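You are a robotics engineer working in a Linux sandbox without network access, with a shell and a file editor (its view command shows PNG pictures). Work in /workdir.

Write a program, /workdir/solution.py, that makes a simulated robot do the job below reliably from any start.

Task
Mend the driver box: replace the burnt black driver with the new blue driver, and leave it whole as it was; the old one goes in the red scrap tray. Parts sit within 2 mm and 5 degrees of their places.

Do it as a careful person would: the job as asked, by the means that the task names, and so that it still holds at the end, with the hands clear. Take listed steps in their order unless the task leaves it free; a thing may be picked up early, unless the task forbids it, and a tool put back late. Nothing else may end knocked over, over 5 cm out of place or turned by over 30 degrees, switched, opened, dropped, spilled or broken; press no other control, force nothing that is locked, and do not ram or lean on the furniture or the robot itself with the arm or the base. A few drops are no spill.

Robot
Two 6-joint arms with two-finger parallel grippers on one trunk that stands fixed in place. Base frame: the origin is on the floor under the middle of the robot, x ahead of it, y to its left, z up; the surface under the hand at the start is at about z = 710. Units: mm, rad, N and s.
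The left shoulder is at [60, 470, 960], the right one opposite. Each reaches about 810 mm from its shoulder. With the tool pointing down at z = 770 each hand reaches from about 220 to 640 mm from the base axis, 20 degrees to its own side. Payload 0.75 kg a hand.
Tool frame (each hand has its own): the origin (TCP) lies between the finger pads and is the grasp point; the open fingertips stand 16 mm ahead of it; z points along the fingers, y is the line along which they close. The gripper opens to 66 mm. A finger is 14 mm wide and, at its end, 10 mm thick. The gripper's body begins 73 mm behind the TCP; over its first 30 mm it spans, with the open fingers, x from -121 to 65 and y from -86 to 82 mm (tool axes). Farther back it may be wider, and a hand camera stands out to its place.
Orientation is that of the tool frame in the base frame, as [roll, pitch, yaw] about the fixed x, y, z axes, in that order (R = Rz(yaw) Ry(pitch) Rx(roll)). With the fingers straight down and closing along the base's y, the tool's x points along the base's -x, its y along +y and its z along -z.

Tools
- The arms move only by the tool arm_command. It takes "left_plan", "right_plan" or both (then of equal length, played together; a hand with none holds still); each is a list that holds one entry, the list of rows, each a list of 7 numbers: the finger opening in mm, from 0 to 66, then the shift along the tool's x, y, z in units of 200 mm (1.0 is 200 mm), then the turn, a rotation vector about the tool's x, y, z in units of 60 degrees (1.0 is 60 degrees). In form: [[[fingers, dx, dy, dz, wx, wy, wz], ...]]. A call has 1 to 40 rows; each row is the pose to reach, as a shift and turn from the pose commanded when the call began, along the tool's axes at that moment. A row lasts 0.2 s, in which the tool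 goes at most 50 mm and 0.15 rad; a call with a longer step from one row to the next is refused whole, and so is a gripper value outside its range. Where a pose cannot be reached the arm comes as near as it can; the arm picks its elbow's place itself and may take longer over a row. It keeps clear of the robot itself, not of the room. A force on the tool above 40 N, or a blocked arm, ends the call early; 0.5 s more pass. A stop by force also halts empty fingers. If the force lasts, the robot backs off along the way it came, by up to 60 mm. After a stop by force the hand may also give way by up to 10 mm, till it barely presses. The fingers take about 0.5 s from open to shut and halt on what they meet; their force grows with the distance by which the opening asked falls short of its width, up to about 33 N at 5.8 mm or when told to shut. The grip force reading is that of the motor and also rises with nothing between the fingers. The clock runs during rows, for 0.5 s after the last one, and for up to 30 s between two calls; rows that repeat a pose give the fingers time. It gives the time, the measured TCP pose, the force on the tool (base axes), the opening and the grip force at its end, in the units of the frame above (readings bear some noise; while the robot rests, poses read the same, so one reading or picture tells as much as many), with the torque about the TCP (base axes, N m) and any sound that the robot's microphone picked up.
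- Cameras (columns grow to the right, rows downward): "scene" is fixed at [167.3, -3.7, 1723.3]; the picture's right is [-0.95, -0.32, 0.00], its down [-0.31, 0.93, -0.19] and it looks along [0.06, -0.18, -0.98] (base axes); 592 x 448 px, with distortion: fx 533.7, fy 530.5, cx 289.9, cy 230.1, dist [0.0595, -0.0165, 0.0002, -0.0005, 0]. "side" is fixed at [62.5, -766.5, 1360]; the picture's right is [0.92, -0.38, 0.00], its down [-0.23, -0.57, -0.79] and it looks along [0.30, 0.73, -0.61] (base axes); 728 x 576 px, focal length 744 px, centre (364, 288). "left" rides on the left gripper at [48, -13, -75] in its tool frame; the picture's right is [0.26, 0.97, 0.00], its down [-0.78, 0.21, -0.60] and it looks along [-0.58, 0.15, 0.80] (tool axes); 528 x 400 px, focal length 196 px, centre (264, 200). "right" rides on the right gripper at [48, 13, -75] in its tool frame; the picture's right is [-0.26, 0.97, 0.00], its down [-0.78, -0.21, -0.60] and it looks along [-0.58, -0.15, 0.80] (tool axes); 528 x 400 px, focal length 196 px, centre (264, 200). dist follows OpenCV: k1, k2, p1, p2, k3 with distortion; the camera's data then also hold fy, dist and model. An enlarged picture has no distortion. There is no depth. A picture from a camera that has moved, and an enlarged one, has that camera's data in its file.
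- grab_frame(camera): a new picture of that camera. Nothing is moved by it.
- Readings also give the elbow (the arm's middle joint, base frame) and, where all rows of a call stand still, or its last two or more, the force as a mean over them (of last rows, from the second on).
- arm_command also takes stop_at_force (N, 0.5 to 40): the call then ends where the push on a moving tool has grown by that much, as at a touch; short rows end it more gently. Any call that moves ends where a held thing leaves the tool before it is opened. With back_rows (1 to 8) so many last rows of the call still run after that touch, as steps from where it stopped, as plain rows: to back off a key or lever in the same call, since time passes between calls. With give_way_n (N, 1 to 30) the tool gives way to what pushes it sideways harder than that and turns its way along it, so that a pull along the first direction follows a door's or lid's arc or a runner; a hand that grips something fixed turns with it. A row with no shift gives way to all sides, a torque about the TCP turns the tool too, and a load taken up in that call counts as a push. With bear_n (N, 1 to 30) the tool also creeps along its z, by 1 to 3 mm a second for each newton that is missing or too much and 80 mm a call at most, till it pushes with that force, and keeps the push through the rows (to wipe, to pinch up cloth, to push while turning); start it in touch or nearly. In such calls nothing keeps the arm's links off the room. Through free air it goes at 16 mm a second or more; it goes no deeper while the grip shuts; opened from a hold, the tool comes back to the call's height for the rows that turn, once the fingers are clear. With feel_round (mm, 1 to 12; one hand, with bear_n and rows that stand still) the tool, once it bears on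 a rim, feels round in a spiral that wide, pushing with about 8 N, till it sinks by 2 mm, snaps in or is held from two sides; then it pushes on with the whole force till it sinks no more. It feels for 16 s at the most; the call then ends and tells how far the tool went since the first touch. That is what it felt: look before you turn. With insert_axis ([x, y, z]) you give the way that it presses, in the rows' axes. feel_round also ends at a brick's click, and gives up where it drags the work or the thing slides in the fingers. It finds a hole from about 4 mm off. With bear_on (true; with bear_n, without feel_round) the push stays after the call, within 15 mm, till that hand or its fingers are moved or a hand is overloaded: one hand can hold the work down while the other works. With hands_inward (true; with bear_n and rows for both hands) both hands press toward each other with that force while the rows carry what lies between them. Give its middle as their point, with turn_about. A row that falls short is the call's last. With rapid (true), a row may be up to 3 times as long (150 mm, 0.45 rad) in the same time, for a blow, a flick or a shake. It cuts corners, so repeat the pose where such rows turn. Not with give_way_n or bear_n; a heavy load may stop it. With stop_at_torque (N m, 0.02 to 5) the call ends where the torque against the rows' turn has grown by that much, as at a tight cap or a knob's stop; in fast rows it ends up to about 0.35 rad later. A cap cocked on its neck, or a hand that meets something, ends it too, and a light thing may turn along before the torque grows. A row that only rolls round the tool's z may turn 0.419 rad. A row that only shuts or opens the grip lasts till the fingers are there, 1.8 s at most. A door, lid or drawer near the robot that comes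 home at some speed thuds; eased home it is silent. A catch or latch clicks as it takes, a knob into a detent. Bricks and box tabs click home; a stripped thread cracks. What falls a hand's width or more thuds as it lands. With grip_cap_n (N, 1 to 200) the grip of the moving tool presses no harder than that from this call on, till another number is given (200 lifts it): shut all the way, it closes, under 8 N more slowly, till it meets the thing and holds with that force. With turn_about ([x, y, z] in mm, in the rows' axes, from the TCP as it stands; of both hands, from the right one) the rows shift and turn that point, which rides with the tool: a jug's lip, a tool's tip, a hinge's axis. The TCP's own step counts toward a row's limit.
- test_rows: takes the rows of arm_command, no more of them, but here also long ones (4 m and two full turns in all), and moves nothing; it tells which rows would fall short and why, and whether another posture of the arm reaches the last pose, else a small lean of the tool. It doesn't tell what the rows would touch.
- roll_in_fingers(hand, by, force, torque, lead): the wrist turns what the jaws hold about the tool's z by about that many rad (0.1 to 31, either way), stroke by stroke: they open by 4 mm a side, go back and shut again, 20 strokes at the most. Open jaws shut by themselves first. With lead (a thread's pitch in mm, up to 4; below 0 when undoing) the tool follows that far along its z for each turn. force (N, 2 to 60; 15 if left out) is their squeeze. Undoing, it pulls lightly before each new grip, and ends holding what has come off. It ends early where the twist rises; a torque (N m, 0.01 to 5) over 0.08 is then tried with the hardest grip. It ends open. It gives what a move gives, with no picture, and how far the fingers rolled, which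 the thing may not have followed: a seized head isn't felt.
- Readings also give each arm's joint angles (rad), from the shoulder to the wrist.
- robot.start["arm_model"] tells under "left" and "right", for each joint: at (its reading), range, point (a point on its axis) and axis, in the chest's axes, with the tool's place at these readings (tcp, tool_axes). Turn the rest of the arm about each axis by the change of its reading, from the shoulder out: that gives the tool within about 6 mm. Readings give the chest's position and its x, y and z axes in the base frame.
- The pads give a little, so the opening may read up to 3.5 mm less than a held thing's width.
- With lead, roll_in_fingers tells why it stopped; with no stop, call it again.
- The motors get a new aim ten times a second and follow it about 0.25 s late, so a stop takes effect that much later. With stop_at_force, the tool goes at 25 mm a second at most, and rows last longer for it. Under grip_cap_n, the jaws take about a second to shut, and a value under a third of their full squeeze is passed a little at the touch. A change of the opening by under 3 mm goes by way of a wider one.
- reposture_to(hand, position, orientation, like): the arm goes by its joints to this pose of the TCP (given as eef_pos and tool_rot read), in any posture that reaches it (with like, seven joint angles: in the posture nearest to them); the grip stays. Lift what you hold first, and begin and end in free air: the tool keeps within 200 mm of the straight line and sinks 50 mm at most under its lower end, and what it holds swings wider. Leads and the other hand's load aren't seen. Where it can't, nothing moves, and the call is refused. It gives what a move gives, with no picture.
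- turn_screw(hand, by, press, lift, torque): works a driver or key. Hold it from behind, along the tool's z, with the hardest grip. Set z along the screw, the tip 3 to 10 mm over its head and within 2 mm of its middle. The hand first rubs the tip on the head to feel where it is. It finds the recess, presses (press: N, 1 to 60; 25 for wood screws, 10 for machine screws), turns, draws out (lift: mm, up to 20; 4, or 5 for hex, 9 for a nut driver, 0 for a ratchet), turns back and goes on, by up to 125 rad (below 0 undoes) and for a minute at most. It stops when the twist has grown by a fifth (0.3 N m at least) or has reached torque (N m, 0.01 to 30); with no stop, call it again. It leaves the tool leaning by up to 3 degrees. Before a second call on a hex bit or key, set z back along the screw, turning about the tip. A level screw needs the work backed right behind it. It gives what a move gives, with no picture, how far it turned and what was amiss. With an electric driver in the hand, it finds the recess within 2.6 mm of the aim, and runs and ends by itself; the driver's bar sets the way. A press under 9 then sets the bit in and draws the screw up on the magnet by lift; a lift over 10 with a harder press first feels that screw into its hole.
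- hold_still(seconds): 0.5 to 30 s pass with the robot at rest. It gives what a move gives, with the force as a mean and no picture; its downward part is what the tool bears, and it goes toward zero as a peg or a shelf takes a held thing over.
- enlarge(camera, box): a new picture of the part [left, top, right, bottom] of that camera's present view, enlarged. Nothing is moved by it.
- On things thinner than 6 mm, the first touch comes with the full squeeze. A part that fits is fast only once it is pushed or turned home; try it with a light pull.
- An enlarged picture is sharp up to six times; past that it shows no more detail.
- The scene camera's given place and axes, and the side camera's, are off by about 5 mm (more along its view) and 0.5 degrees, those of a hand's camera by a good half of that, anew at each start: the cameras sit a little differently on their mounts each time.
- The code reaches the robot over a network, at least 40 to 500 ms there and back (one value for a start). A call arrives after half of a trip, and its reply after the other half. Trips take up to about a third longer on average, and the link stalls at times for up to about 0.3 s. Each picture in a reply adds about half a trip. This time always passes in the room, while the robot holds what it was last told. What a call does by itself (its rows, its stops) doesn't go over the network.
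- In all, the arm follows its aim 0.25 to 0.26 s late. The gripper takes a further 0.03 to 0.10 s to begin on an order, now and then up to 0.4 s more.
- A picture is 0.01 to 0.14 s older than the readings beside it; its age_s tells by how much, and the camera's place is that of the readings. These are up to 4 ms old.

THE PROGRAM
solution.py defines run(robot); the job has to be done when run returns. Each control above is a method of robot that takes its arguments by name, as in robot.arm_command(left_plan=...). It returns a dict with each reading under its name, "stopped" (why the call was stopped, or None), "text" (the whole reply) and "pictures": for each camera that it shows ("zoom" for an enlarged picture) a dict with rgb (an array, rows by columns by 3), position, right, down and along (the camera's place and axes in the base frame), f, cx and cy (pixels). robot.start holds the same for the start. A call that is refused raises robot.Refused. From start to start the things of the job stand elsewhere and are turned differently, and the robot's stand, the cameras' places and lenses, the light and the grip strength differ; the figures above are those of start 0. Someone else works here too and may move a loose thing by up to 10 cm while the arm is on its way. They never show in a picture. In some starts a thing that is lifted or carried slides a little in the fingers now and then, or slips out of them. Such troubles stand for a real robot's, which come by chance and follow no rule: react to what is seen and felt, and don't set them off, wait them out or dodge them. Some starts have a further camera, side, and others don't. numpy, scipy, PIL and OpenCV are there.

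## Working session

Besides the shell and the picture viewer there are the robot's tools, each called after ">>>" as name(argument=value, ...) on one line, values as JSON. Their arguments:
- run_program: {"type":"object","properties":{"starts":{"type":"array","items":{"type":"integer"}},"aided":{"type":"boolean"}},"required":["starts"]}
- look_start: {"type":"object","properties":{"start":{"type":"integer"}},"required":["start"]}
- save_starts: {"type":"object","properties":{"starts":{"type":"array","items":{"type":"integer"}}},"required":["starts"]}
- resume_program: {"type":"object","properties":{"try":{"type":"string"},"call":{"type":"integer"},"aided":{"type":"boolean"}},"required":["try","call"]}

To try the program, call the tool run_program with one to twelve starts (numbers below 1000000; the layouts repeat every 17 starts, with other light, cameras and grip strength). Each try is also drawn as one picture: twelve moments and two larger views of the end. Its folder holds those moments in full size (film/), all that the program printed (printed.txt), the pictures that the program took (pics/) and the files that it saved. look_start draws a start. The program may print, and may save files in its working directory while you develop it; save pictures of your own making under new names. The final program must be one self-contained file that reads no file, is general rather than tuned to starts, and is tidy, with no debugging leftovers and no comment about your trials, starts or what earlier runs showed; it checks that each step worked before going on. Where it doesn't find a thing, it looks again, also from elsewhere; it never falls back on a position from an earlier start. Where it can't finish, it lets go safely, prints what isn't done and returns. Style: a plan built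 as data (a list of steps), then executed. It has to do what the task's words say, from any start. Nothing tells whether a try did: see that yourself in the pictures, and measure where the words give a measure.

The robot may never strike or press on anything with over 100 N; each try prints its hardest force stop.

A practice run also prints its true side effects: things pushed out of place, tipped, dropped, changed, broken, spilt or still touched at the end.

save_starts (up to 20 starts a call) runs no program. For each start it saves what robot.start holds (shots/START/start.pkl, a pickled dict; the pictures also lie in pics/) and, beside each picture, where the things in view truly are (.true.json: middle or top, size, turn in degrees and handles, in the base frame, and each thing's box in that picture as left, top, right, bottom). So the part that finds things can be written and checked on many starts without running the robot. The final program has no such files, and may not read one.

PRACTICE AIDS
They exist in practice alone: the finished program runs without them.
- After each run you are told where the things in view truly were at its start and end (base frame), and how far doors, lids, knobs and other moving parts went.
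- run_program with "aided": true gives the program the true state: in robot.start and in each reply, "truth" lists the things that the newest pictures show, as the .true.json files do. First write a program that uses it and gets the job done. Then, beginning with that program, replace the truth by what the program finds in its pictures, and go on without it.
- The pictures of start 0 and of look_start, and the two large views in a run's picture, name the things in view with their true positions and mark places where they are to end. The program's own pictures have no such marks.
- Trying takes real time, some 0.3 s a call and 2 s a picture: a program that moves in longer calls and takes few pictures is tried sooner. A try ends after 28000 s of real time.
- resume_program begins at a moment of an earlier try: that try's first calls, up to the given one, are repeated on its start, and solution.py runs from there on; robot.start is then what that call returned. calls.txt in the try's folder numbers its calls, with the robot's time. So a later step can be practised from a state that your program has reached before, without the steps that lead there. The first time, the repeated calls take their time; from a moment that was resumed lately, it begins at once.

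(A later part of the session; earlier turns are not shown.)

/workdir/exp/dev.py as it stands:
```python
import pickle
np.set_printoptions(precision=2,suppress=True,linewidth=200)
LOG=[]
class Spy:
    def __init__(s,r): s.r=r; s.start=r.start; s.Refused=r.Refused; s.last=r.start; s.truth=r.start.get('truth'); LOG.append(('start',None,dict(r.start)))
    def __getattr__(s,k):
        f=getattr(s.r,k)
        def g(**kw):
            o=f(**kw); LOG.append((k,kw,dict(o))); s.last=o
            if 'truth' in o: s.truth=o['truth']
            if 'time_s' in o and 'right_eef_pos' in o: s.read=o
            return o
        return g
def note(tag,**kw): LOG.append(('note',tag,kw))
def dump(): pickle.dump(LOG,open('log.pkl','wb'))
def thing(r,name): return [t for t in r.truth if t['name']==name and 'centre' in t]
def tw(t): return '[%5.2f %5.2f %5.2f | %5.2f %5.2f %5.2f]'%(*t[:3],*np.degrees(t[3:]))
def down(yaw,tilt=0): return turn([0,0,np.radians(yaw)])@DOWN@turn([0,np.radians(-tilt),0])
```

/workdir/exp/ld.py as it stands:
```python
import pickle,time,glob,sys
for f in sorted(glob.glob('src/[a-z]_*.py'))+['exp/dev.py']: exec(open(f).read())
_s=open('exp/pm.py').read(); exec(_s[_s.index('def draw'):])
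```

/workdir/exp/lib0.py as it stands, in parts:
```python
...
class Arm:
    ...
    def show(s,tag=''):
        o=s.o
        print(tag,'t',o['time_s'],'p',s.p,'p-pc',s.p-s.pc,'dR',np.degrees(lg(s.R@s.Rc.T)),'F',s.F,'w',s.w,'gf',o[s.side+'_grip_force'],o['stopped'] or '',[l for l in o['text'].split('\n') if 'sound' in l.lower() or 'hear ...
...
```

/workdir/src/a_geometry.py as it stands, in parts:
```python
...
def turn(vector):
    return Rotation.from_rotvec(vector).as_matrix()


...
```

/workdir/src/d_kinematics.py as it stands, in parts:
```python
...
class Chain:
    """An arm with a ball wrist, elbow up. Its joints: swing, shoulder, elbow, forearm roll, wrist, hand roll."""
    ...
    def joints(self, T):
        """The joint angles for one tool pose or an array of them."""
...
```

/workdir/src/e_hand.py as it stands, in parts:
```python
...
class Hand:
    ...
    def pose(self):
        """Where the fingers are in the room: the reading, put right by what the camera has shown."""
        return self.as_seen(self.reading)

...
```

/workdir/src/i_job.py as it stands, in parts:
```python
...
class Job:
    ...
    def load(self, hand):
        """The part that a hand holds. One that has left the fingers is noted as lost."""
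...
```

```bash
cd /workdir; cat > show.sh <<'E'
#!/bin/bash
# show.sh run from to [pattern to exclude]
awk -v a=$2 -v b=$3 '{n=$1+0; if($1 ~ /^[0-9]+$/) last=n; if(last>=a && last<=b) print}' runs/$1/printed.txt | grep -v "pattern \(SP\|SC\|LE\)\|bias\|${4:-zzzz}" | sed "s/', '[^]]*\]/..]/" | cut -c1-190
E
chmod +x show.sh; ./show.sh 013_start0 48 98; echo; ./show.sh 013_start7 55 127
```

```text
   48 122.0 move r 1 (312 -69 784 y180 t170) miss [0.1 0.3 0.2 | -0.1 -0.1 -0.0] w 11.6 8
   49 125.0 move r 1 (312 -69 784 y180 t170) miss [0.2 0.4 0.6 | -0.1 -0.1 -0.0] w 11.6 10
   50 128.4 move r 1 (312 -69 784 y180 t170) miss [0.3 0.3 0.9 | -0.0 -0.1 -0.2] w 11.6 13
   [51] ['heard: pop'] None
   51 132.4 move r 1 (312 -69 784 y180 t170) miss [1.6 0.7 4.4 | -0.2 0.0 0.1] w 11.6 17
   52 134.3 move r 1 (311 -69 823 y-180 t170) miss [0.4 -0.0 -1.7 | -0.6 0.0 -0.6] w 11.6 
   52 134.3 carry burnt driver right grasp (3 0 28 y180 t170) firm True to (260 -250 714 y30 t0) True
   53 138.9 move r 13 (263 -249 782 y-150 t170) miss [0.5 0.9 1.6 | 0.2 -0.6 -0.3] w 11.6 
   55 141.2 move r 1 (263 -249 754 y-150 t170) miss [0.6 0.4 -0.2 | -0.1 0.1 -0.3] w 11.6 
   56 143.1 move r 1 (263 -249 738 y-150 t170) miss [0.9 0.6 4.1 | 0.2 -0.1 0.3] w 11.6 
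   57 144.3 move r 1 (263 -248 742 y-150 t170) miss [0.1 0.2 0.2 | 0.2 -0.1 0.2] w 11.6 
   59 147.9 move r 1 (264 -248 788 y-150 t170) miss [0.2 0.5 1.5 | -0.1 0.2 0.6] w 23.8 
   60 147.9 driver fits ['0.80+0.96 n90 (260 -250 713 y31 t0)..]
   60 147.9 loose burnt driver right True (260 -250 714 y31 t0) [([260.0, -255.0, 726.0], 31.0, 0)]
done: put the burnt driver in the scrap tray
   60 147.9 carry new driver left grasp (-1 0 28 y180 t170) firm True to (308 -69 755 y0 t0) True
   61 154.8 move r 17 (300 -340 1020 y-130 t155) miss [-1.1 -0.4 3.1 | 0.6 -0.5 0.7] w 23.8 
   62 160.5 move l 21 (302 148 802 y-108 t170) miss [-2.4 0.1 -6.9 | 1.3 -0.7 -0.5] w 24.0 
   63 160.5 driver fits ['0.64+0.88 n312 (294 152 716 y73 t1)..]
   63 160.5 loose new driver left True (293 151 714 y73 t0) [([299.0, 138.0, 726.0], 72.0, 0)]
   64 163.7 move l 1 (292 150 766 y-107 t170) miss [1.7 -2.5 1.3 | -0.1 0.0 -0.2] w 24.0 
   65 163.7 driver fits ['0.63+0.92 n330 (293 151 714 y73 t0)..]
   65 163.7 loose new driver left True (293 151 714 y73 t0) [([299.0, 138.0, 726.0], 72.0, 0)]
   66 167.6 move l 1 (293 150 742 y-107 t170) miss [-0.8 -0.0 -0.2 | -0.3 0.1 0.3] w 23.8 
   67 168.8 move l 1 (292 150 742 y-107 t170) miss [-0.3 0.2 0.3 | 0.3 -0.0 0.2] w 23.7 
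   69 171.8 move l 1 (292 150 742 y-107 t170) miss [0.1 -0.1 0.1 | 0.0 0.0 0.0] w 16.5 
   71 175.6 move l 1 (292 150 787 y-107 t170) miss [-1.1 1.2 -0.9 | 0.4 0.4 -0.1] w 23.7 
trying to plug the new driver in: the fingers shut to 16 mm, which is not on the new driver
   72 181.1 move l 20 (300 340 1020 y130 t155) miss [-1.9 0.4 3.2 | -1.0 -0.4 -0.2] w 23.7 
   73 181.1 pattern BOX_PATTERN [('0.49..]
   73 181.1 box fit 0.81 205 [0.4 0.9 4.4 | -0.2 -0.4 -0.0]
   73 181.1 box fit 0.13 31 [-1.3 -5.8 0.1 | -0.0 -0.0 0.7]
   73 181.1 box fit 0.18 49 [-1.8 -1.1 0.4 | -0.0 -0.1 2.4]
   73 181.1 table spots 110
   74 188.2 move l 22 (237 -31 939 y165 t160) miss [-2.5 0.0 -9.3 | 1.4 -1.1 0.2] w 65.8 
   75 188.2 box fit 0.88 174 [-5.5 -3.4 -2.8 | -1.2 1.3 0.2]
   76 194.9 move l 22 (300 340 1020 y130 t155) miss [1.3 -0.7 6.1 | -1.7 -1.2 0.2] w 65.8 
   77 200.7 move r 21 (300 -43 953 y180 t180) miss [-1.0 1.6 -7.9 | -1.2 -0.7 -0.3] w 65.7 
   78 200.7 box fit 0.82 268 [-6.2 -6.4 1.7 | -1.0 -0.0 0.4]
   78 200.7 carry new driver left grasp (-1 0 28 y180 t170) firm True to (310 -66 755 y0 t0) True
   79 211.8 move r 21 (300 -340 1020 y-130 t155) miss [-1.1 0.7 4.9 | 1.0 -1.1 0.2] w 65.7 
   80 217.4 move l 20 (293 150 802 y-107 t170) miss [-0.9 0.6 -4.4 | 1.2 -0.6 -0.3] w 24.5 
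   81 217.4 driver fits ['0.64+0.88 n325 (293 153 716 y73 t2)..]
   81 217.4 loose new driver left True (291 151 714 y73 t0) [([297.0, 139.0, 726.0], 72.0, 0)]
   82 221.4 move l 1 (291 151 766 y-107 t170) miss [1.2 -2.1 1.3 | -0.5 0.1 -0.1] w 24.5 
   83 221.4 driver fits ['0.65+0.92 n349 (292 152 713 y73 t0)..]
   83 221.4 loose new driver left True (292 152 714 y73 t0) [([297.0, 139.0, 726.0], 72.0, 0)]
   84 225.9 move l 1 (292 151 742 y-107 t170) miss [-0.6 0.7 0.1 | 0.1 -0.0 0.2] w 24.3 
   85 227.1 move l 1 (291 152 742 y-107 t170) miss [0.2 -0.1 0.1 | 0.1 -0.0 -0.2] w 24.2 
   87 230.2 move l 1 (292 151 742 y-107 t170) miss [0.1 -0.1 0.1 | 0.0 0.0 0.0] w 16.8 
   89 234.1 move l 1 (292 151 788 y-107 t170) miss [-0.7 -0.0 -0.9 | 0.4 0.4 -0.1] w 23.8 
trying to plug the new driver in: the fingers shut to 17 mm, which is not on the new driver
   90 239.6 move l 20 (300 340 1020 y130 t155) miss [-1.4 0.5 1.4 | -0.8 -0.1 -0.0] w 23.8 
   91 239.6 pattern BOX_PATTERN [('0.49..]
   91 239.6 box fit 0.81 204 [0.4 0.8 4.2 | -0.2 -0.4 0.0]
   91 239.6 box fit 0.12 29 [-1.3 -5.8 0.1 | -0.0 -0.0 0.8]
   91 239.6 box fit 0.17 46 [-1.9 -1.0 0.4 | -0.0 -0.1 2.5]
   91 239.6 table spots 109
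   92 246.8 move l 22 (237 -31 939 y165 t160) miss [-1.7 -0.1 -5.1 | 1.0 -1.2 0.2] w 65.8 
   93 246.8 box fit 0.86 164 [-4.6 -3.8 -2.8 | -1.3 1.8 -0.1]
   94 253.4 move l 22 (300 340 1020 y130 t155) miss [0.4 -1.0 3.6 | -1.5 -0.6 -0.2] w 65.8 
   95 259.1 move r 21 (300 -43 953 y180 t180) miss [-0.2 -0.4 -7.2 | -1.1 -0.1 -0.1] w 65.7 
   96 259.1 box fit 0.85 277 [-0.2 0.1 -0.4 | -0.4 -0.1 -0.0]
   96 259.1 carry new driver left grasp (-1 0 28 y180 t170) firm True to (310 -66 755 y0 t0) True
   97 268.2 move r 21 (300 -340 1020 y-130 t155) miss [-0.3 0.4 4.3 | 0.8 -0.6 -0.2] w 65.7 
   98 273.9 move l 20 (292 151 802 y-107 t170) miss [-0.5 -1.1 -2.2 | 0.7 -0.9 -0.2] w 23.6 

   55 121.2 move r 1 (405 -74 789 y-180 t175) miss [-0.5 -0.3 -0.4 | -0.3 0.0 -0.2] w 11.6 4
   56 123.7 move r 1 (405 -74 789 y-180 t175) miss [0.5 -0.3 1.3 | -0.1 0.2 0.0] w 11.6 6
   57 126.6 move r 1 (405 -74 789 y-180 t175) miss [0.4 -0.2 1.6 | -0.2 -0.2 0.1] w 11.6 8
   58 129.9 move r 1 (405 -74 789 y-180 t175) miss [0.8 -0.1 0.9 | -0.1 0.4 -0.0] w 11.6 10
   59 133.8 move r 1 (405 -74 789 y-180 t175) miss [2.6 1.3 4.5 | -0.1 -0.2 0.1] w 11.6 13
   [60] ['heard: pop'] None
   60 138.6 move r 1 (405 -74 789 y-180 t175) miss [12.4 11.4 31.1 | 3.1 -2.8 -0.2] w 11.6 17
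   61 140.1 move r 1 (405 -78 823 y-180 t175) miss [2.7 1.1 0.7 | 0.0 -0.4 -0.2] w 11.6 
   61 140.1 carry burnt driver right grasp (2 0 28 y180 t175) firm True to (355 -260 714 y30 t0) True
   62 145.3 move r 14 (357 -259 782 y-150 t175) miss [-1.5 -0.0 -6.8 | -0.2 0.6 -0.5] w 11.6 
   64 147.2 move r 1 (357 -259 754 y-150 t175) miss [-1.1 -1.6 -0.7 | -0.3 0.4 0.7] w 11.6 
   65 148.8 move r 1 (357 -259 738 y-150 t175) miss [2.3 1.2 8.9 | 0.0 -0.0 -0.1] w 11.6 
   66 149.9 move r 1 (359 -258 747 y-150 t175) miss [0.3 0.4 0.8 | 0.1 -0.0 -0.0] w 11.6 
   68 153.4 move r 1 (360 -257 793 y-150 t175) miss [4.1 1.6 8.7 | 0.4 -0.8 0.0] w 23.6 
   69 153.4 driver fits ['0.81+0.64 n61 (359 -263 714 y32 t0)..]
   69 153.4 loose burnt driver right True (359 -263 714 y32 t0) [([359.0, -264.0, 726.0], 32.0, 0)]
done: put the burnt driver in the scrap tray
   69 153.4 carry new driver right grasp (1 -2 29 y-90 t170) firm False to (298 -24 710 y-90 t0) False
   70 161.4 move r 18 (489 -81 799 y146 t170) miss [-0.5 -3.1 -5.0 | -0.8 0.5 -0.3] w 23.6 
   71 161.4 driver fits ['0.74+0.96 n291 (488 -84 711 y-123 t0)..]
   71 161.4 loose new driver right True (488 -83 710 y-123 t0) [([491.0, -83.0, 722.0], 236.0, 0)]
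   72 164.2 move r 1 (486 -83 763 y147 t170) miss [1.7 2.0 4.7 | 0.5 -0.5 -0.0] w 23.6 
   73 164.2 driver fits ['0.74+0.95 n292 (488 -83 710 y-123 t0)..]
   73 164.2 loose new driver right True (488 -83 710 y-123 t0) [([491.0, -83.0, 722.0], 236.0, 0)]
   74 168.2 move r 1 (486 -83 739 y147 t170) miss [2.1 1.1 3.6 | 0.7 -0.6 0.3] w 23.6 
   75 169.5 move r 1 (486 -83 751 y147 t170) miss [1.6 1.8 3.6 | 0.4 0.0 -0.2] w 23.6 
   76 171.2 move r 1 (485 -84 737 y147 t170) miss [4.0 3.6 5.5 | 0.4 -0.6 0.1] w 23.6 
   77 172.4 move r 1 (486 -83 751 y147 t170) miss [-2.4 -1.3 -1.9 | -0.4 0.5 -0.1] w 23.6 
   78 173.9 move r 1 (483 -86 735 y147 t170) miss [2.7 3.8 7.5 | 0.5 -0.8 -0.1] w 23.6 
   79 175.2 move r 1 (486 -83 751 y147 t170) miss [-1.7 -0.5 -2.2 | -0.3 0.1 -0.1] w 23.6 
   80 176.8 move r 1 (483 -87 732 y147 t170) miss [3.9 5.4 9.1 | 0.7 -0.8 0.2] w 24.0 
   81 178.0 move r 1 (487 -81 742 y147 t170) miss [-0.5 -0.4 0.8 | -0.1 -0.0 -0.0] w 24.0 
   83 181.3 move r 1 (486 -83 779 y147 t170) miss [0.0 -1.3 -1.0 | -0.0 -0.0 -0.0] w 12.8 
   84 181.3 driver fits ['0.47+0.62 n135 (486 -88 746 y-127 t0)']
   84 181.3 driver fits ['0.63+0.50 n100 (474 -79 751 y-127 t40)..]
   84 181.3 hold [3.5 -3.0 -3.1 | 0.2 -0.1 -3.4]
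   84 181.3 carry new driver right grasp (-2 1 32 y-87 t170) firm False to (298 -59 710 y30 t0) False
   85 192.4 move r 15 (295 -59 782 y-57 t170) miss [-2.4 -7.2 -8.3 | -1.0 -0.0 0.1] w 12.8 
   86 193.8 move r 1 (295 -59 754 y-57 t170) miss [1.6 2.9 0.9 | 0.1 0.2 -0.0] w 12.8 
   87 195.7 move r 1 (295 -59 738 y-57 t170) miss [0.7 2.4 5.7 | 0.5 -0.0 -0.5] w 12.8 
   88 196.8 move r 1 (296 -56 744 y-57 t170) miss [0.1 -0.0 0.3 | 0.0 -0.0 0.1] w 12.8 
   90 200.3 move r 1 (296 -56 790 y-57 t170) miss [1.6 1.4 5.5 | 0.4 -0.0 -0.2] w 24.0 
   91 200.3 driver fits ['0.78+0.94 n291 (298 -59 712 y29 t0)..]
   91 200.3 loose new driver right True (298 -59 710 y29 t0) [([301.0, -62.0, 722.0], 29.0, 0)]
   91 200.3 carry new driver right grasp (1 0 27 y180 t180) firm True to (403 -78 755 y0 t0) True
   92 207.7 move r 11 (299 -58 797 y-151 t180) miss [0.3 0.5 -0.1 | 0.1 0.3 -0.0] w 24.0 
   93 207.7 driver fits ['0.64+0.87 n252 (298 -60 708 y30 t0)..]
   93 207.7 loose new driver right True (298 -60 710 y30 t0) [([301.0, -62.0, 722.0], 29.0, 0)]
   94 211.4 move r 1 (299 -59 761 y-150 t180) miss [-0.7 -0.3 1.3 | 0.1 -0.3 -0.4] w 24.0 
   95 211.4 driver fits ['0.62+0.84 n267 (298 -59 710 y30 t0)..]
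   95 211.4 loose new driver right True (298 -59 710 y30 t0) [([301.0, -62.0, 722.0], 29.0, 0)]
   96 215.9 move r 1 (299 -59 737 y-150 t180) miss [0.9 3.1 5.0 | 0.5 -0.4 0.5] w 24.0 
   97 217.0 move r 1 (299 -59 749 y-150 t180) miss [1.8 -2.8 4.6 | -0.1 0.2 -0.2] w 24.0 
   98 218.7 move r 1 (298 -61 735 y-150 t180) miss [-0.5 -1.9 -1.4 | -0.4 0.2 -0.0] w 23.8 
   99 220.2 move r 1 (299 -59 749 y-150 t180) miss [-1.2 -0.2 -1.3 | -0.3 0.1 -0.1] w 23.6 
  100 221.6 move r 1 (299 -58 737 y-150 t180) miss [-0.2 -0.8 -2.7 | -0.1 0.1 -0.0] w 23.6 
  101 222.9 move r 1 (299 -59 749 y-150 t180) miss [0.7 -0.0 -0.0 | -0.2 0.3 0.0] w 23.6 
  102 224.3 move r 1 (299 -58 739 y-150 t180) miss [-0.1 0.3 -1.7 | -0.0 -0.1 -0.0] w 23.6 
  103 225.4 move r 1 (299 -58 738 y-150 t180) miss [0.4 0.4 -0.0 | 0.2 -0.1 0.0] w 23.6 
  105 228.2 move r 1 (299 -57 738 y-150 t180) miss [0.1 0.1 0.1 | 0.1 -0.1 0.0] w 16.9 
  107 231.7 move r 1 (299 -57 783 y-150 t180) miss [0.5 0.9 -0.5 | 0.1 0.1 0.0] w 23.9 
trying to plug the new driver in: the fingers shut to 17 mm, which is not on the new driver
  108 237.8 move r 23 (300 -340 1020 y-130 t155) miss [-2.4 0.2 6.9 | 1.1 -1.4 0.5] w 23.9 
  109 237.8 pattern BOX_PATTERN [('0.47..]
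  109 237.8 box fit 0.55 127 [-3.5 -3.6 2.2 | -0.1 -0.1 0.3]
  109 237.8 box fit 0.12 24 [-5.0 -4.0 -0.0 | 0.0 -0.0 -2.1]
  109 237.8 box fit 0.16 36 [-4.1 -0.3 -0.1 | -0.1 -0.0 0.3]
  109 237.8 table spots 116
  110 244.4 move l 22 (300 -30 919 y165 t150) miss [-6.9 -1.4 -8.6 | 1.3 -0.9 -0.0] w 66.1 
  111 244.4 box fit 0.84 141 [2.8 1.1 1.3 | 0.0 -0.5 0.4]
  112 250.7 move l 22 (300 340 1020 y130 t155) miss [3.4 -0.1 7.7 | -1.5 -1.7 0.3] w 66.1 
  113 256.2 move r 21 (357 -53 952 y180 t170) miss [-1.5 1.2 -16.5 | -1.5 0.1 -0.1] w 65.8 
  114 256.2 box fit 0.83 177 [-1.4 -0.4 0.5 | -0.6 0.5 0.5]
  114 256.2 carry new driver right grasp (1 0 27 y180 t180) firm True to (403 -77 755 y1 t0) True
  115 262.6 move r 7 (299 -59 797 y-150 t180) miss [1.2 5.4 2.4 | 0.2 -0.2 -0.2] w 24.3 
  116 262.6 driver fits ['0.65+0.87 n237 (300 -62 710 y31 t1)..]
  116 262.6 loose new driver right True (300 -63 710 y31 t0) [([303.0, -65.0, 722.0], 31.0, 0)]
  117 265.6 move r 1 (301 -62 761 y-149 t180) miss [0.5 -3.0 1.0 | 0.2 0.0 -0.2] w 24.3 
  118 265.6 driver fits ['0.62+0.81 n281 (301 -63 709 y31 t0)..]
  118 265.6 loose new driver right True (301 -63 710 y31 t0) [([303.0, -65.0, 722.0], 31.0, 0)]
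  119 269.1 move r 1 (301 -62 737 y-149 t180) miss [-1.4 5.8 8.6 | 0.8 -0.3 0.3] w 24.9 
  120 270.2 move r 1 (301 -62 749 y-149 t180) miss [2.3 -1.1 -2.7 | -0.1 0.0 -0.2] w 24.5 
  121 271.6 move r 1 (302 -65 735 y-149 t180) miss [3.4 1.9 10.4 | 0.2 -0.4 0.1] w 25.4 
  122 272.7 move r 1 (301 -62 749 y-149 t180) miss [1.2 -2.6 -2.3 | -0.3 0.2 -0.0] w 24.3 
  123 274.4 move r 1 (300 -64 732 y-149 t180) miss [5.6 0.7 12.5 | 0.6 -0.5 -0.3] w 26.3 
  124 275.5 move r 1 (301 -62 749 y-149 t180) miss [-0.1 -0.9 -2.5 | 0.3 0.0 -0.1] w 24.3 
   [125] [] stopped in row 5 (right hand): the force on the tool passed its limit at 40 N (the readings are from after the stop); the commanded pose is now the measured one
trying to plug the new driver in: the right arm stopped in row 5 (right hand): the force on the tool passed its limit at 40 N (the readings are from after the stop); the commanded pose is no
  127 284.8 move r 22 (300 -340 1020 y-130 t155) miss [-2.8 -2.5 -1.0 | 0.2 -0.2 0.2] w 24.9 
```

```bash
cd /workdir; cat > exp/t15.py <<'E'
exec(open('exp/ld.py').read())
# rebuild aims from logs -> per call: joint lag, last direction
def calls(d):
    L=pickle.load(open(d+'/log.pkl','rb')); st=L[0][2]; out=[]
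    rd=lambda o,s: pose(o[s+'_eef_pos'],Rotation.from_euler('xyz',o[s+'_tool_rot']).as_matrix())
    C={s:Chain(st,s) for s in('left','right')}; aim={s:rd(st,s) for s in C}; last={s:rd(st,s) for s in C}
    for n,(k,a,o) in enumerate(L):
        if k=='reposture_to': s=a['hand']; aim[s]=pose(a['position'],Rotation.from_euler('xyz',a['orientation']).as_matrix()); last[s]=rd(o,s)
        if k!='arm_command': continue
        s=list(a)[0].split('_')[0]; rows=np.array(a[s+'_plan'][0]); A=[aim[s]@pose(r[1:4]*200,turn(r[4:]*np.pi/3)) for r in rows]
        qa=C[s].joints(np.array([aim[s]]+A)); q=C[s].joints(rd(o,s)); q0=C[s].joints(last[s])
        out.append(dict(n=n,side=s,qa=qa,q=q,q0=q0,T=rd(o,s),stopped=o['stopped'],F=o[s+'_ft_force'],raw=np.array(o[s+'_joint angles']),chain=C[s]))
        aim[s]=A[-1]; last[s]=rd(o,s)
    return out
if __name__=='__main__':
  for d,a,b in (('runs/013_start0',98,111),('runs/013_start7',70,103)):
    for c in calls(d):
        if a<=c['n']<=b: print(c['n'],np.round(c['T'][:3,3]),'q',c['q'],'dq',np.round((c['q']-c['q0'])*1e3).astype(int),'lag',np.round((c['q']-c['qa'][-1])*1e3).astype(int),c['F'],'j2 %.3f'%c['raw'][2])
E
python exp/t15.py
```

```text
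98 [298. 152. 794.] q [-0.97 -0.85  1.57  0.1   1.   -2.38] dq [ -648  1011  -468   368   -33 -2929] lag [  3 -15  -2  -1   1   1] [0.3, 1.7, 1.7] j2 0.000
100 [276. 133. 799.] q [-0.96 -0.89  1.61 -0.1   0.93 -0.65] dq [  12  -38   41 -206  -66 1725] lag [ -2 -16  -9   5   1  -8] [-0.1, -1.4, 1.7] j2 0.000
102 [278. 129. 761.] q [-0.96 -0.78  1.58 -0.11  0.88 -0.63] dq [  0 111 -35  -9 -49  21] lag [ -4 -12   3   5   7  -6] [-3.2, 4.7, 0.6] j2 0.000
104 [280. 125. 742.] q [-0.96 -0.73  1.58 -0.13  0.82 -0.62] dq [  2  41   3 -16 -67  10] lag [ -5 -24  -8  -3   5  -3] [-0.6, 0.3, 9.5] j2 0.000
105 [279. 132. 744.] q [-0.95 -0.74  1.58 -0.11  0.85 -0.63] dq [ 4 -4  2 16 29 -5] lag [-2 20 -8 -2 -4  4] [2.5, -4.4, -3.2] j2 0.000
106 [280. 128. 742.] q [-0.95 -0.74  1.59 -0.13  0.82 -0.61] dq [  0   1   3 -14 -29  17] lag [ -1 -37 -10  -5  15   7] [-2.1, 2.4, 19.7] j2 0.000
107 [279. 131. 747.] q [-0.96 -0.75  1.58 -0.11  0.85 -0.63] dq [ -1 -10  -2  14  30 -26] lag [ 4 23  5 -1 -1  0] [-1.1, 1.1, -4.1] j2 0.000
108 [281. 123. 740.] q [-0.96 -0.73  1.58 -0.13  0.8  -0.62] dq [ -3  17  -1 -20 -51  19] lag [ -7 -44 -14 -11   5   2] [-3.3, -3.0, 17.4] j2 0.000
109 [280. 131. 747.] q [-0.95 -0.75  1.58 -0.11  0.84 -0.63] dq [  4 -17   2  23  50 -18] lag [-3 22 -2 -1 -3 -1] [0.8, -1.5, -3.6] j2 0.000
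110 [279. 135. 732.] q [-0.95 -0.72  1.6  -0.13  0.81 -0.6 ] dq [  8  29  14 -19 -39  33] lag [  2 -38 -12  -8  23  12] [-4.0, 6.7, 27.5] j2 0.000
111 [279. 135. 732.] q [-0.95 -0.72  1.6  -0.13  0.81 -0.6 ] dq [0 0 0 0 0 0] lag [  2 -10  -4  -6  10   6] [-2.1, 2.6, 12.2] j2 0.000
70 [493. -88. 787.] q [ 0.77 -0.39  0.71 -0.16  1.22  1.41] dq [  182   558 -1043  -197   400  1384] lag [ -3   3 -13   3  18  -4] [-4.6, -3.1, 1.8] j2 0.000
72 [493. -85. 761.] q [ 0.78 -0.36  0.74 -0.16  1.13  1.41] dq [  4  28  35  -5 -91   6] lag [ -2  -4 -16   3  15  -2] [1.8, 0.7, 0.7] j2 0.000
74 [493. -86. 737.] q [ 0.78 -0.33  0.75 -0.16  1.07  1.41] dq [ -3  38  11   0 -57  -1] lag [  2 -13  -4  -1  -1  -5] [-1.0, 0.9, 3.4] j2 0.000
75 [492. -85. 749.] q [ 0.78 -0.34  0.73 -0.16  1.12  1.41] dq [  0 -12 -20   8  45  -2] lag [-4 44 -2  2 -4 -3] [-0.3, -0.7, -3.4] j2 0.000
76 [493. -84. 736.] q [ 0.78 -0.31  0.73 -0.17  1.09  1.42] dq [  2  23  -1 -10 -31   6] lag [ -3  -6 -34   3  16  -6] [2.6, 2.3, 9.9] j2 0.000
77 [488. -88. 743.] q [ 0.78 -0.34  0.75 -0.16  1.12  1.41] dq [  0 -23  19   6  28  -4] lag [  3  44 -15   1   1  -1] [4.3, 4.9, -3.4] j2 0.000
78 [490. -86. 736.] q [ 0.78 -0.33  0.77 -0.17  1.07  1.43] dq [  2   5  17 -10 -48  15] lag [  2 -16 -28   0  16   1] [1.3, 2.7, 10.5] j2 0.000
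79 [489. -88. 743.] q [ 0.78 -0.34  0.75 -0.16  1.11  1.42] dq [ -1  -5 -16   5  42  -9] lag [ 5 42  0 -5 -2  8] [-0.7, 0.0, -2.4] j2 0.000
80 [492. -85. 735.] q [ 0.78 -0.32  0.76 -0.17  1.07  1.42] dq [ -1  11   5  -2 -40   0] lag [  7 -17 -41  -2  23  -3] [4.6, 7.4, 14.8] j2 0.000
81 [491. -85. 736.] q [ 0.78 -0.33  0.76 -0.17  1.07  1.42] dq [ 1 -4  5 -1  0  1] lag [  3   9 -15  -3  10   3] [-2.2, -1.5, 2.0] j2 0.000
82 [491. -86. 737.] q [ 0.78 -0.33  0.76 -0.17  1.07  1.42] dq [ 0 -3  1  1  4 -1] lag [  3   6 -14  -2  14   2] [-1.6, -0.7, 0.6] j2 0.000
83 [491. -88. 772.] q [ 0.77 -0.39  0.76 -0.16  1.15  1.4 ] dq [ -4 -60  -4   8  78 -15] lag [ 4 36  0 -5 -6  4] [3.3, 4.2, -3.1] j2 0.000
85 [294. -58. 768.] q [ 0.98 -0.72  1.44  0.24  0.78 -1.35] dq [  209  -332   687   397  -375 -2755] lag [ -1 -10  -3 -14   2   6] [0.1, 0.9, 2.0] j2 0.000
86 [298. -48. 750.] q [ 0.98 -0.66  1.4   0.27  0.74 -1.38] dq [  0  62 -42  27 -31 -23] lag [  1  -4  -4 -13  14   7] [-3.3, -4.2, 2.3] j2 0.000
87 [297. -48. 738.] q [ 0.98 -0.64  1.41  0.28  0.71 -1.38] dq [  1  20  10  12 -37  -7] lag [  2 -17 -13  -9  16  14] [-0.2, -0.4, 15.4] j2 0.000
88 [297. -48. 739.] q [ 0.98 -0.64  1.41  0.28  0.71 -1.39] dq [ 0 -1  0  0  0 -2] lag [  2  20  -4 -11   1   2] [0.2, 2.2, -1.4] j2 0.000
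89 [297. -48. 739.] q [ 0.98 -0.64  1.41  0.28  0.71 -1.38] dq [ 0  0 -1 -1  0  5] lag [  2  20  -5 -11   1   7] [0.7, 2.3, -1.4] j2 0.000
90 [299. -47. 789.] q [ 0.98 -0.75  1.41  0.25  0.81 -1.34] dq [  -2 -107   -4  -25  102   38] lag [-1 38 -3 -6  1  1] [0.0, 0.1, -2.6] j2 0.000
92 [306. -57. 792.] q [ 1.03 -0.73  1.34  0.02  0.93  0.49] dq [  46   20  -70 -233  119 1832] lag [ -3  -4 -14  -3  13   2] [1.1, 1.0, 2.9] j2 0.000
94 [306. -58. 756.] q [ 1.03 -0.66  1.36  0.02  0.84  0.48] dq [ -1  68  17   0 -87  -5] lag [  5 -11  -6 -12   7  15] [0.7, 1.9, 3.0] j2 0.000
96 [307. -54. 736.] q [ 1.03 -0.61  1.34  0.01  0.8   0.48] dq [  5  52 -19  -7 -40  -3] lag [  1 -18  -2  -7  10   5] [-2.9, -4.8, 8.2] j2 0.000
97 [308. -60. 747.] q [ 1.02 -0.64  1.35  0.02  0.83  0.48] dq [-10 -30  12   6  33  -2] lag [-2 28 -3 -9  2 -2] [3.3, 5.4, -3.4] j2 0.000
98 [305. -62. 727.] q [ 1.03 -0.6   1.35  0.02  0.79  0.48] dq [  5  42   4  -2 -41   3] lag [ -4 -12  -4  -5  15  -2] [-2.9, -3.1, 8.2] j2 0.000
99 [305. -58. 742.] q [ 1.03 -0.62  1.34  0.01  0.83  0.49] dq [  5 -26 -11  -4  35  10] lag [-1 31  1 -8  4  6] [-0.3, -0.8, -2.4] j2 0.000
100 [306. -58. 728.] q [ 1.03 -0.59  1.34  0.02  0.8   0.49] dq [ -3  30  -4   3 -29  -7] lag [  2  -7   3 -11  11  10] [-2.6, -4.5, 2.1] j2 0.000
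101 [307. -58. 743.] q [ 1.03 -0.62  1.34  0.02  0.83  0.48] dq [ -2 -30  -2   2  36  -4] lag [ -2  35 -11  -6  11   2] [0.7, 1.5, -3.7] j2 0.000
102 [306. -56. 731.] q [ 1.03 -0.6   1.34  0.01  0.8   0.49] dq [  4  24   1  -5 -33   8] lag [-1 -5 -8 -9 11  5] [-1.2, -1.1, 2.5] j2 0.000
103 [306. -56. 731.] q [ 1.03 -0.6   1.34  0.01  0.8   0.49] dq [ 0  0  1  1 -4 -1] lag [ 0 13 -3 -9  5  7] [1.5, 1.2, 0.3] j2 0.000
```

```bash
cd /workdir; cat > solution.py <<'E'
def run(robot):
    print(robot.start["text"])
    for s in ("left", "right"):
        robot.enlarge(camera=s, box=[130, 70, 360, 245])
    r = robot.grab_frame(camera="side") if "side" in robot.start.get("pictures", {}) else None
E
ls runs/013_start7/pics | head -12; sed -n 95,97p runs/013_start7/calls.txt
```

```text
000_left.json
000_left.png
000_right.json
000_right.png
000_scene.json
000_scene.png
000_side.json
000_side.png
004_scene.json
004_scene.png
007_zoom.json
007_zoom.png
95 211.6 s enlarge
96 215.9 s arm_command
97 217.0 s arm_command
```

>>> resume_program(try="013_start7", call=96, aided=true)

```text
start 7: the program ran to its end; ended at 197 s after 2 calls; force stops 1, the hardest at 49 N; side effects: none; picture: runs/014_start7/film.png
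truly, at the start (base frame, mm): blue driver middle [405.0, -3.0, 768.0], turned -90.0 degrees; blue driver middle [405.0, -41.0, 768.0], turned -90.0 degrees; blue driver middle [491.0, -83.0, 722.0], turned 146.0 degrees; blue driver middle [405.0, -117.0, 768.0], turned -90.0 degrees; white slotted hood middle [405.0, -60.0, 770.0], turned -90.0 degrees; burnt black driver middle [405.0, -79.0, 768.0], turned -90.0 degrees; red scrap tray top [355.0, -260.0, 714.0], turned -90.0 degrees; green spares tray middle [355.0, 130.0, 714.0], turned -90.0 degrees; red scrap tray middle [355.0, -260.0, 722.0], turned -90.0 degrees; stepper driver box middle [405.0, -60.0, 736.0], turned -90.0 degrees; leaflet middle [631.0, -68.0, 843.0], turned -89.0 degrees
truly, at the end (base frame, mm): blue driver middle [391.0, -33.0, 768.0], turned -87.0 degrees; blue driver middle [393.0, -71.0, 768.0], turned -87.0 degrees; blue driver middle [491.0, -83.0, 722.0], turned 146.0 degrees; blue driver middle [397.0, -147.0, 768.0], turned -87.0 degrees; white slotted hood middle [477.0, -272.0, 727.0], turned -89.0 degrees; burnt black driver middle [396.0, -109.0, 769.0], turned -87.0 degrees; red scrap tray top [355.0, -260.0, 714.0], turned -90.0 degrees; stepper driver box middle [394.0, -90.0, 736.0], turned -87.0 degrees; leaflet middle [631.0, -68.0, 843.0], turned -89.0 degrees; red scrap tray middle [355.0, -260.0, 722.0], turned -90.0 degrees; green spares tray middle [355.0, 130.0, 714.0], turned -90.0 degrees
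time_s: 196.2
left_eef_pos: [307.9, 340.0, 1032.5]
left_tool_rot: [3.115, 0.459, 2.255]
left_ft_force: [0.0, 0.1, 0.0]
left_wrist_torque: [-0.03, 0.03, 0.04]
left_grip_width: 66.1
left_grip_force: 0.1
left_joint angles: [0.332, -0.525, 0.0, 2.222, 0.246, 1.049, -0.632]
left_elbow: [-32.7, 497.2, 1249.1]
right_eef_pos: [485.1, -101.6, 816.1]
right_tool_rot: [-3.026, -0.042, 2.923]
right_ft_force: [4.5, 3.9, 0.2]
right_wrist_torque: [-0.12, 0.13, 0.01]
right_grip_width: 24.1
right_grip_force: 0.1
right_joint angles: [0.726, 1.042, 0.0, 0.681, -0.033, 1.536, 0.944]
right_elbow: [275.5, -277.4, 1057.9]
right joints allow a turn about the tool's z of: [2.094, -4.014]
chest position: [0.2, 0.2, 960.1]
chest axes: [[1.0, 0.0, 0.0], [0.0, 1.0, 0.0], [0.0, 0.0, 1.0]]
stops so far: 2, the hardest at 49 N
```

```bash
cd /workdir && ls src exp runs && wc -l src/*.py && cat mk.sh
```

```text
exp:
F.pkl
M.pkl
P.pkl
ba.py
dev.py
e1.py
e2.py
e3.py
e4.py
e5.py
e6.py
e7.py
ed.py
ld.py
lib0.py
old_chain.py
ortho.py
pm.py
rp.py
spy.py
t1.py
t10.py
t11.py
t12.py
t13.py
t14.py
t15.py
t2.py
t3.py
t4.py
t5.py
t6.py
t7.py
t8.py
t9.py

runs:
003_start7
004_start0
004_start23
004_start4
004_start6
005_start7
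006_start7
007_start14
008_start7
009_start14
010_start14
011_start0
011_start1
011_start10
011_start11
011_start13
011_start15
011_start16
011_start2
011_start4
011_start6
011_start7
011_start9
012_start14
013_start0
013_start13
013_start7
014_start7

src:
a_geometry.py
b_vision.py
c_models.py
d_kinematics.py
e_hand.py
f_bench.py
g_planner.py
h_looking.py
i_job.py
   76 src/a_geometry.py
  388 src/b_vision.py
  136 src/c_models.py
   60 src/d_kinematics.py
  157 src/e_hand.py
  108 src/f_bench.py
  161 src/g_planner.py
  236 src/h_looking.py
  320 src/i_job.py
 1642 total
#!/bin/bash
# usage: mk.sh        -> dev build (Spy + prints);  mk.sh clean -> final build
cd /workdir
if [ "$1" = clean ]; then cat src/[a-z]_*.py > solution.py; else cat src/[a-z]_*.py exp/spy.py > solution.py; fi
python -m py_compile solution.py && (python -m pyflakes solution.py 2>/dev/null | head); wc -l solution.py
```

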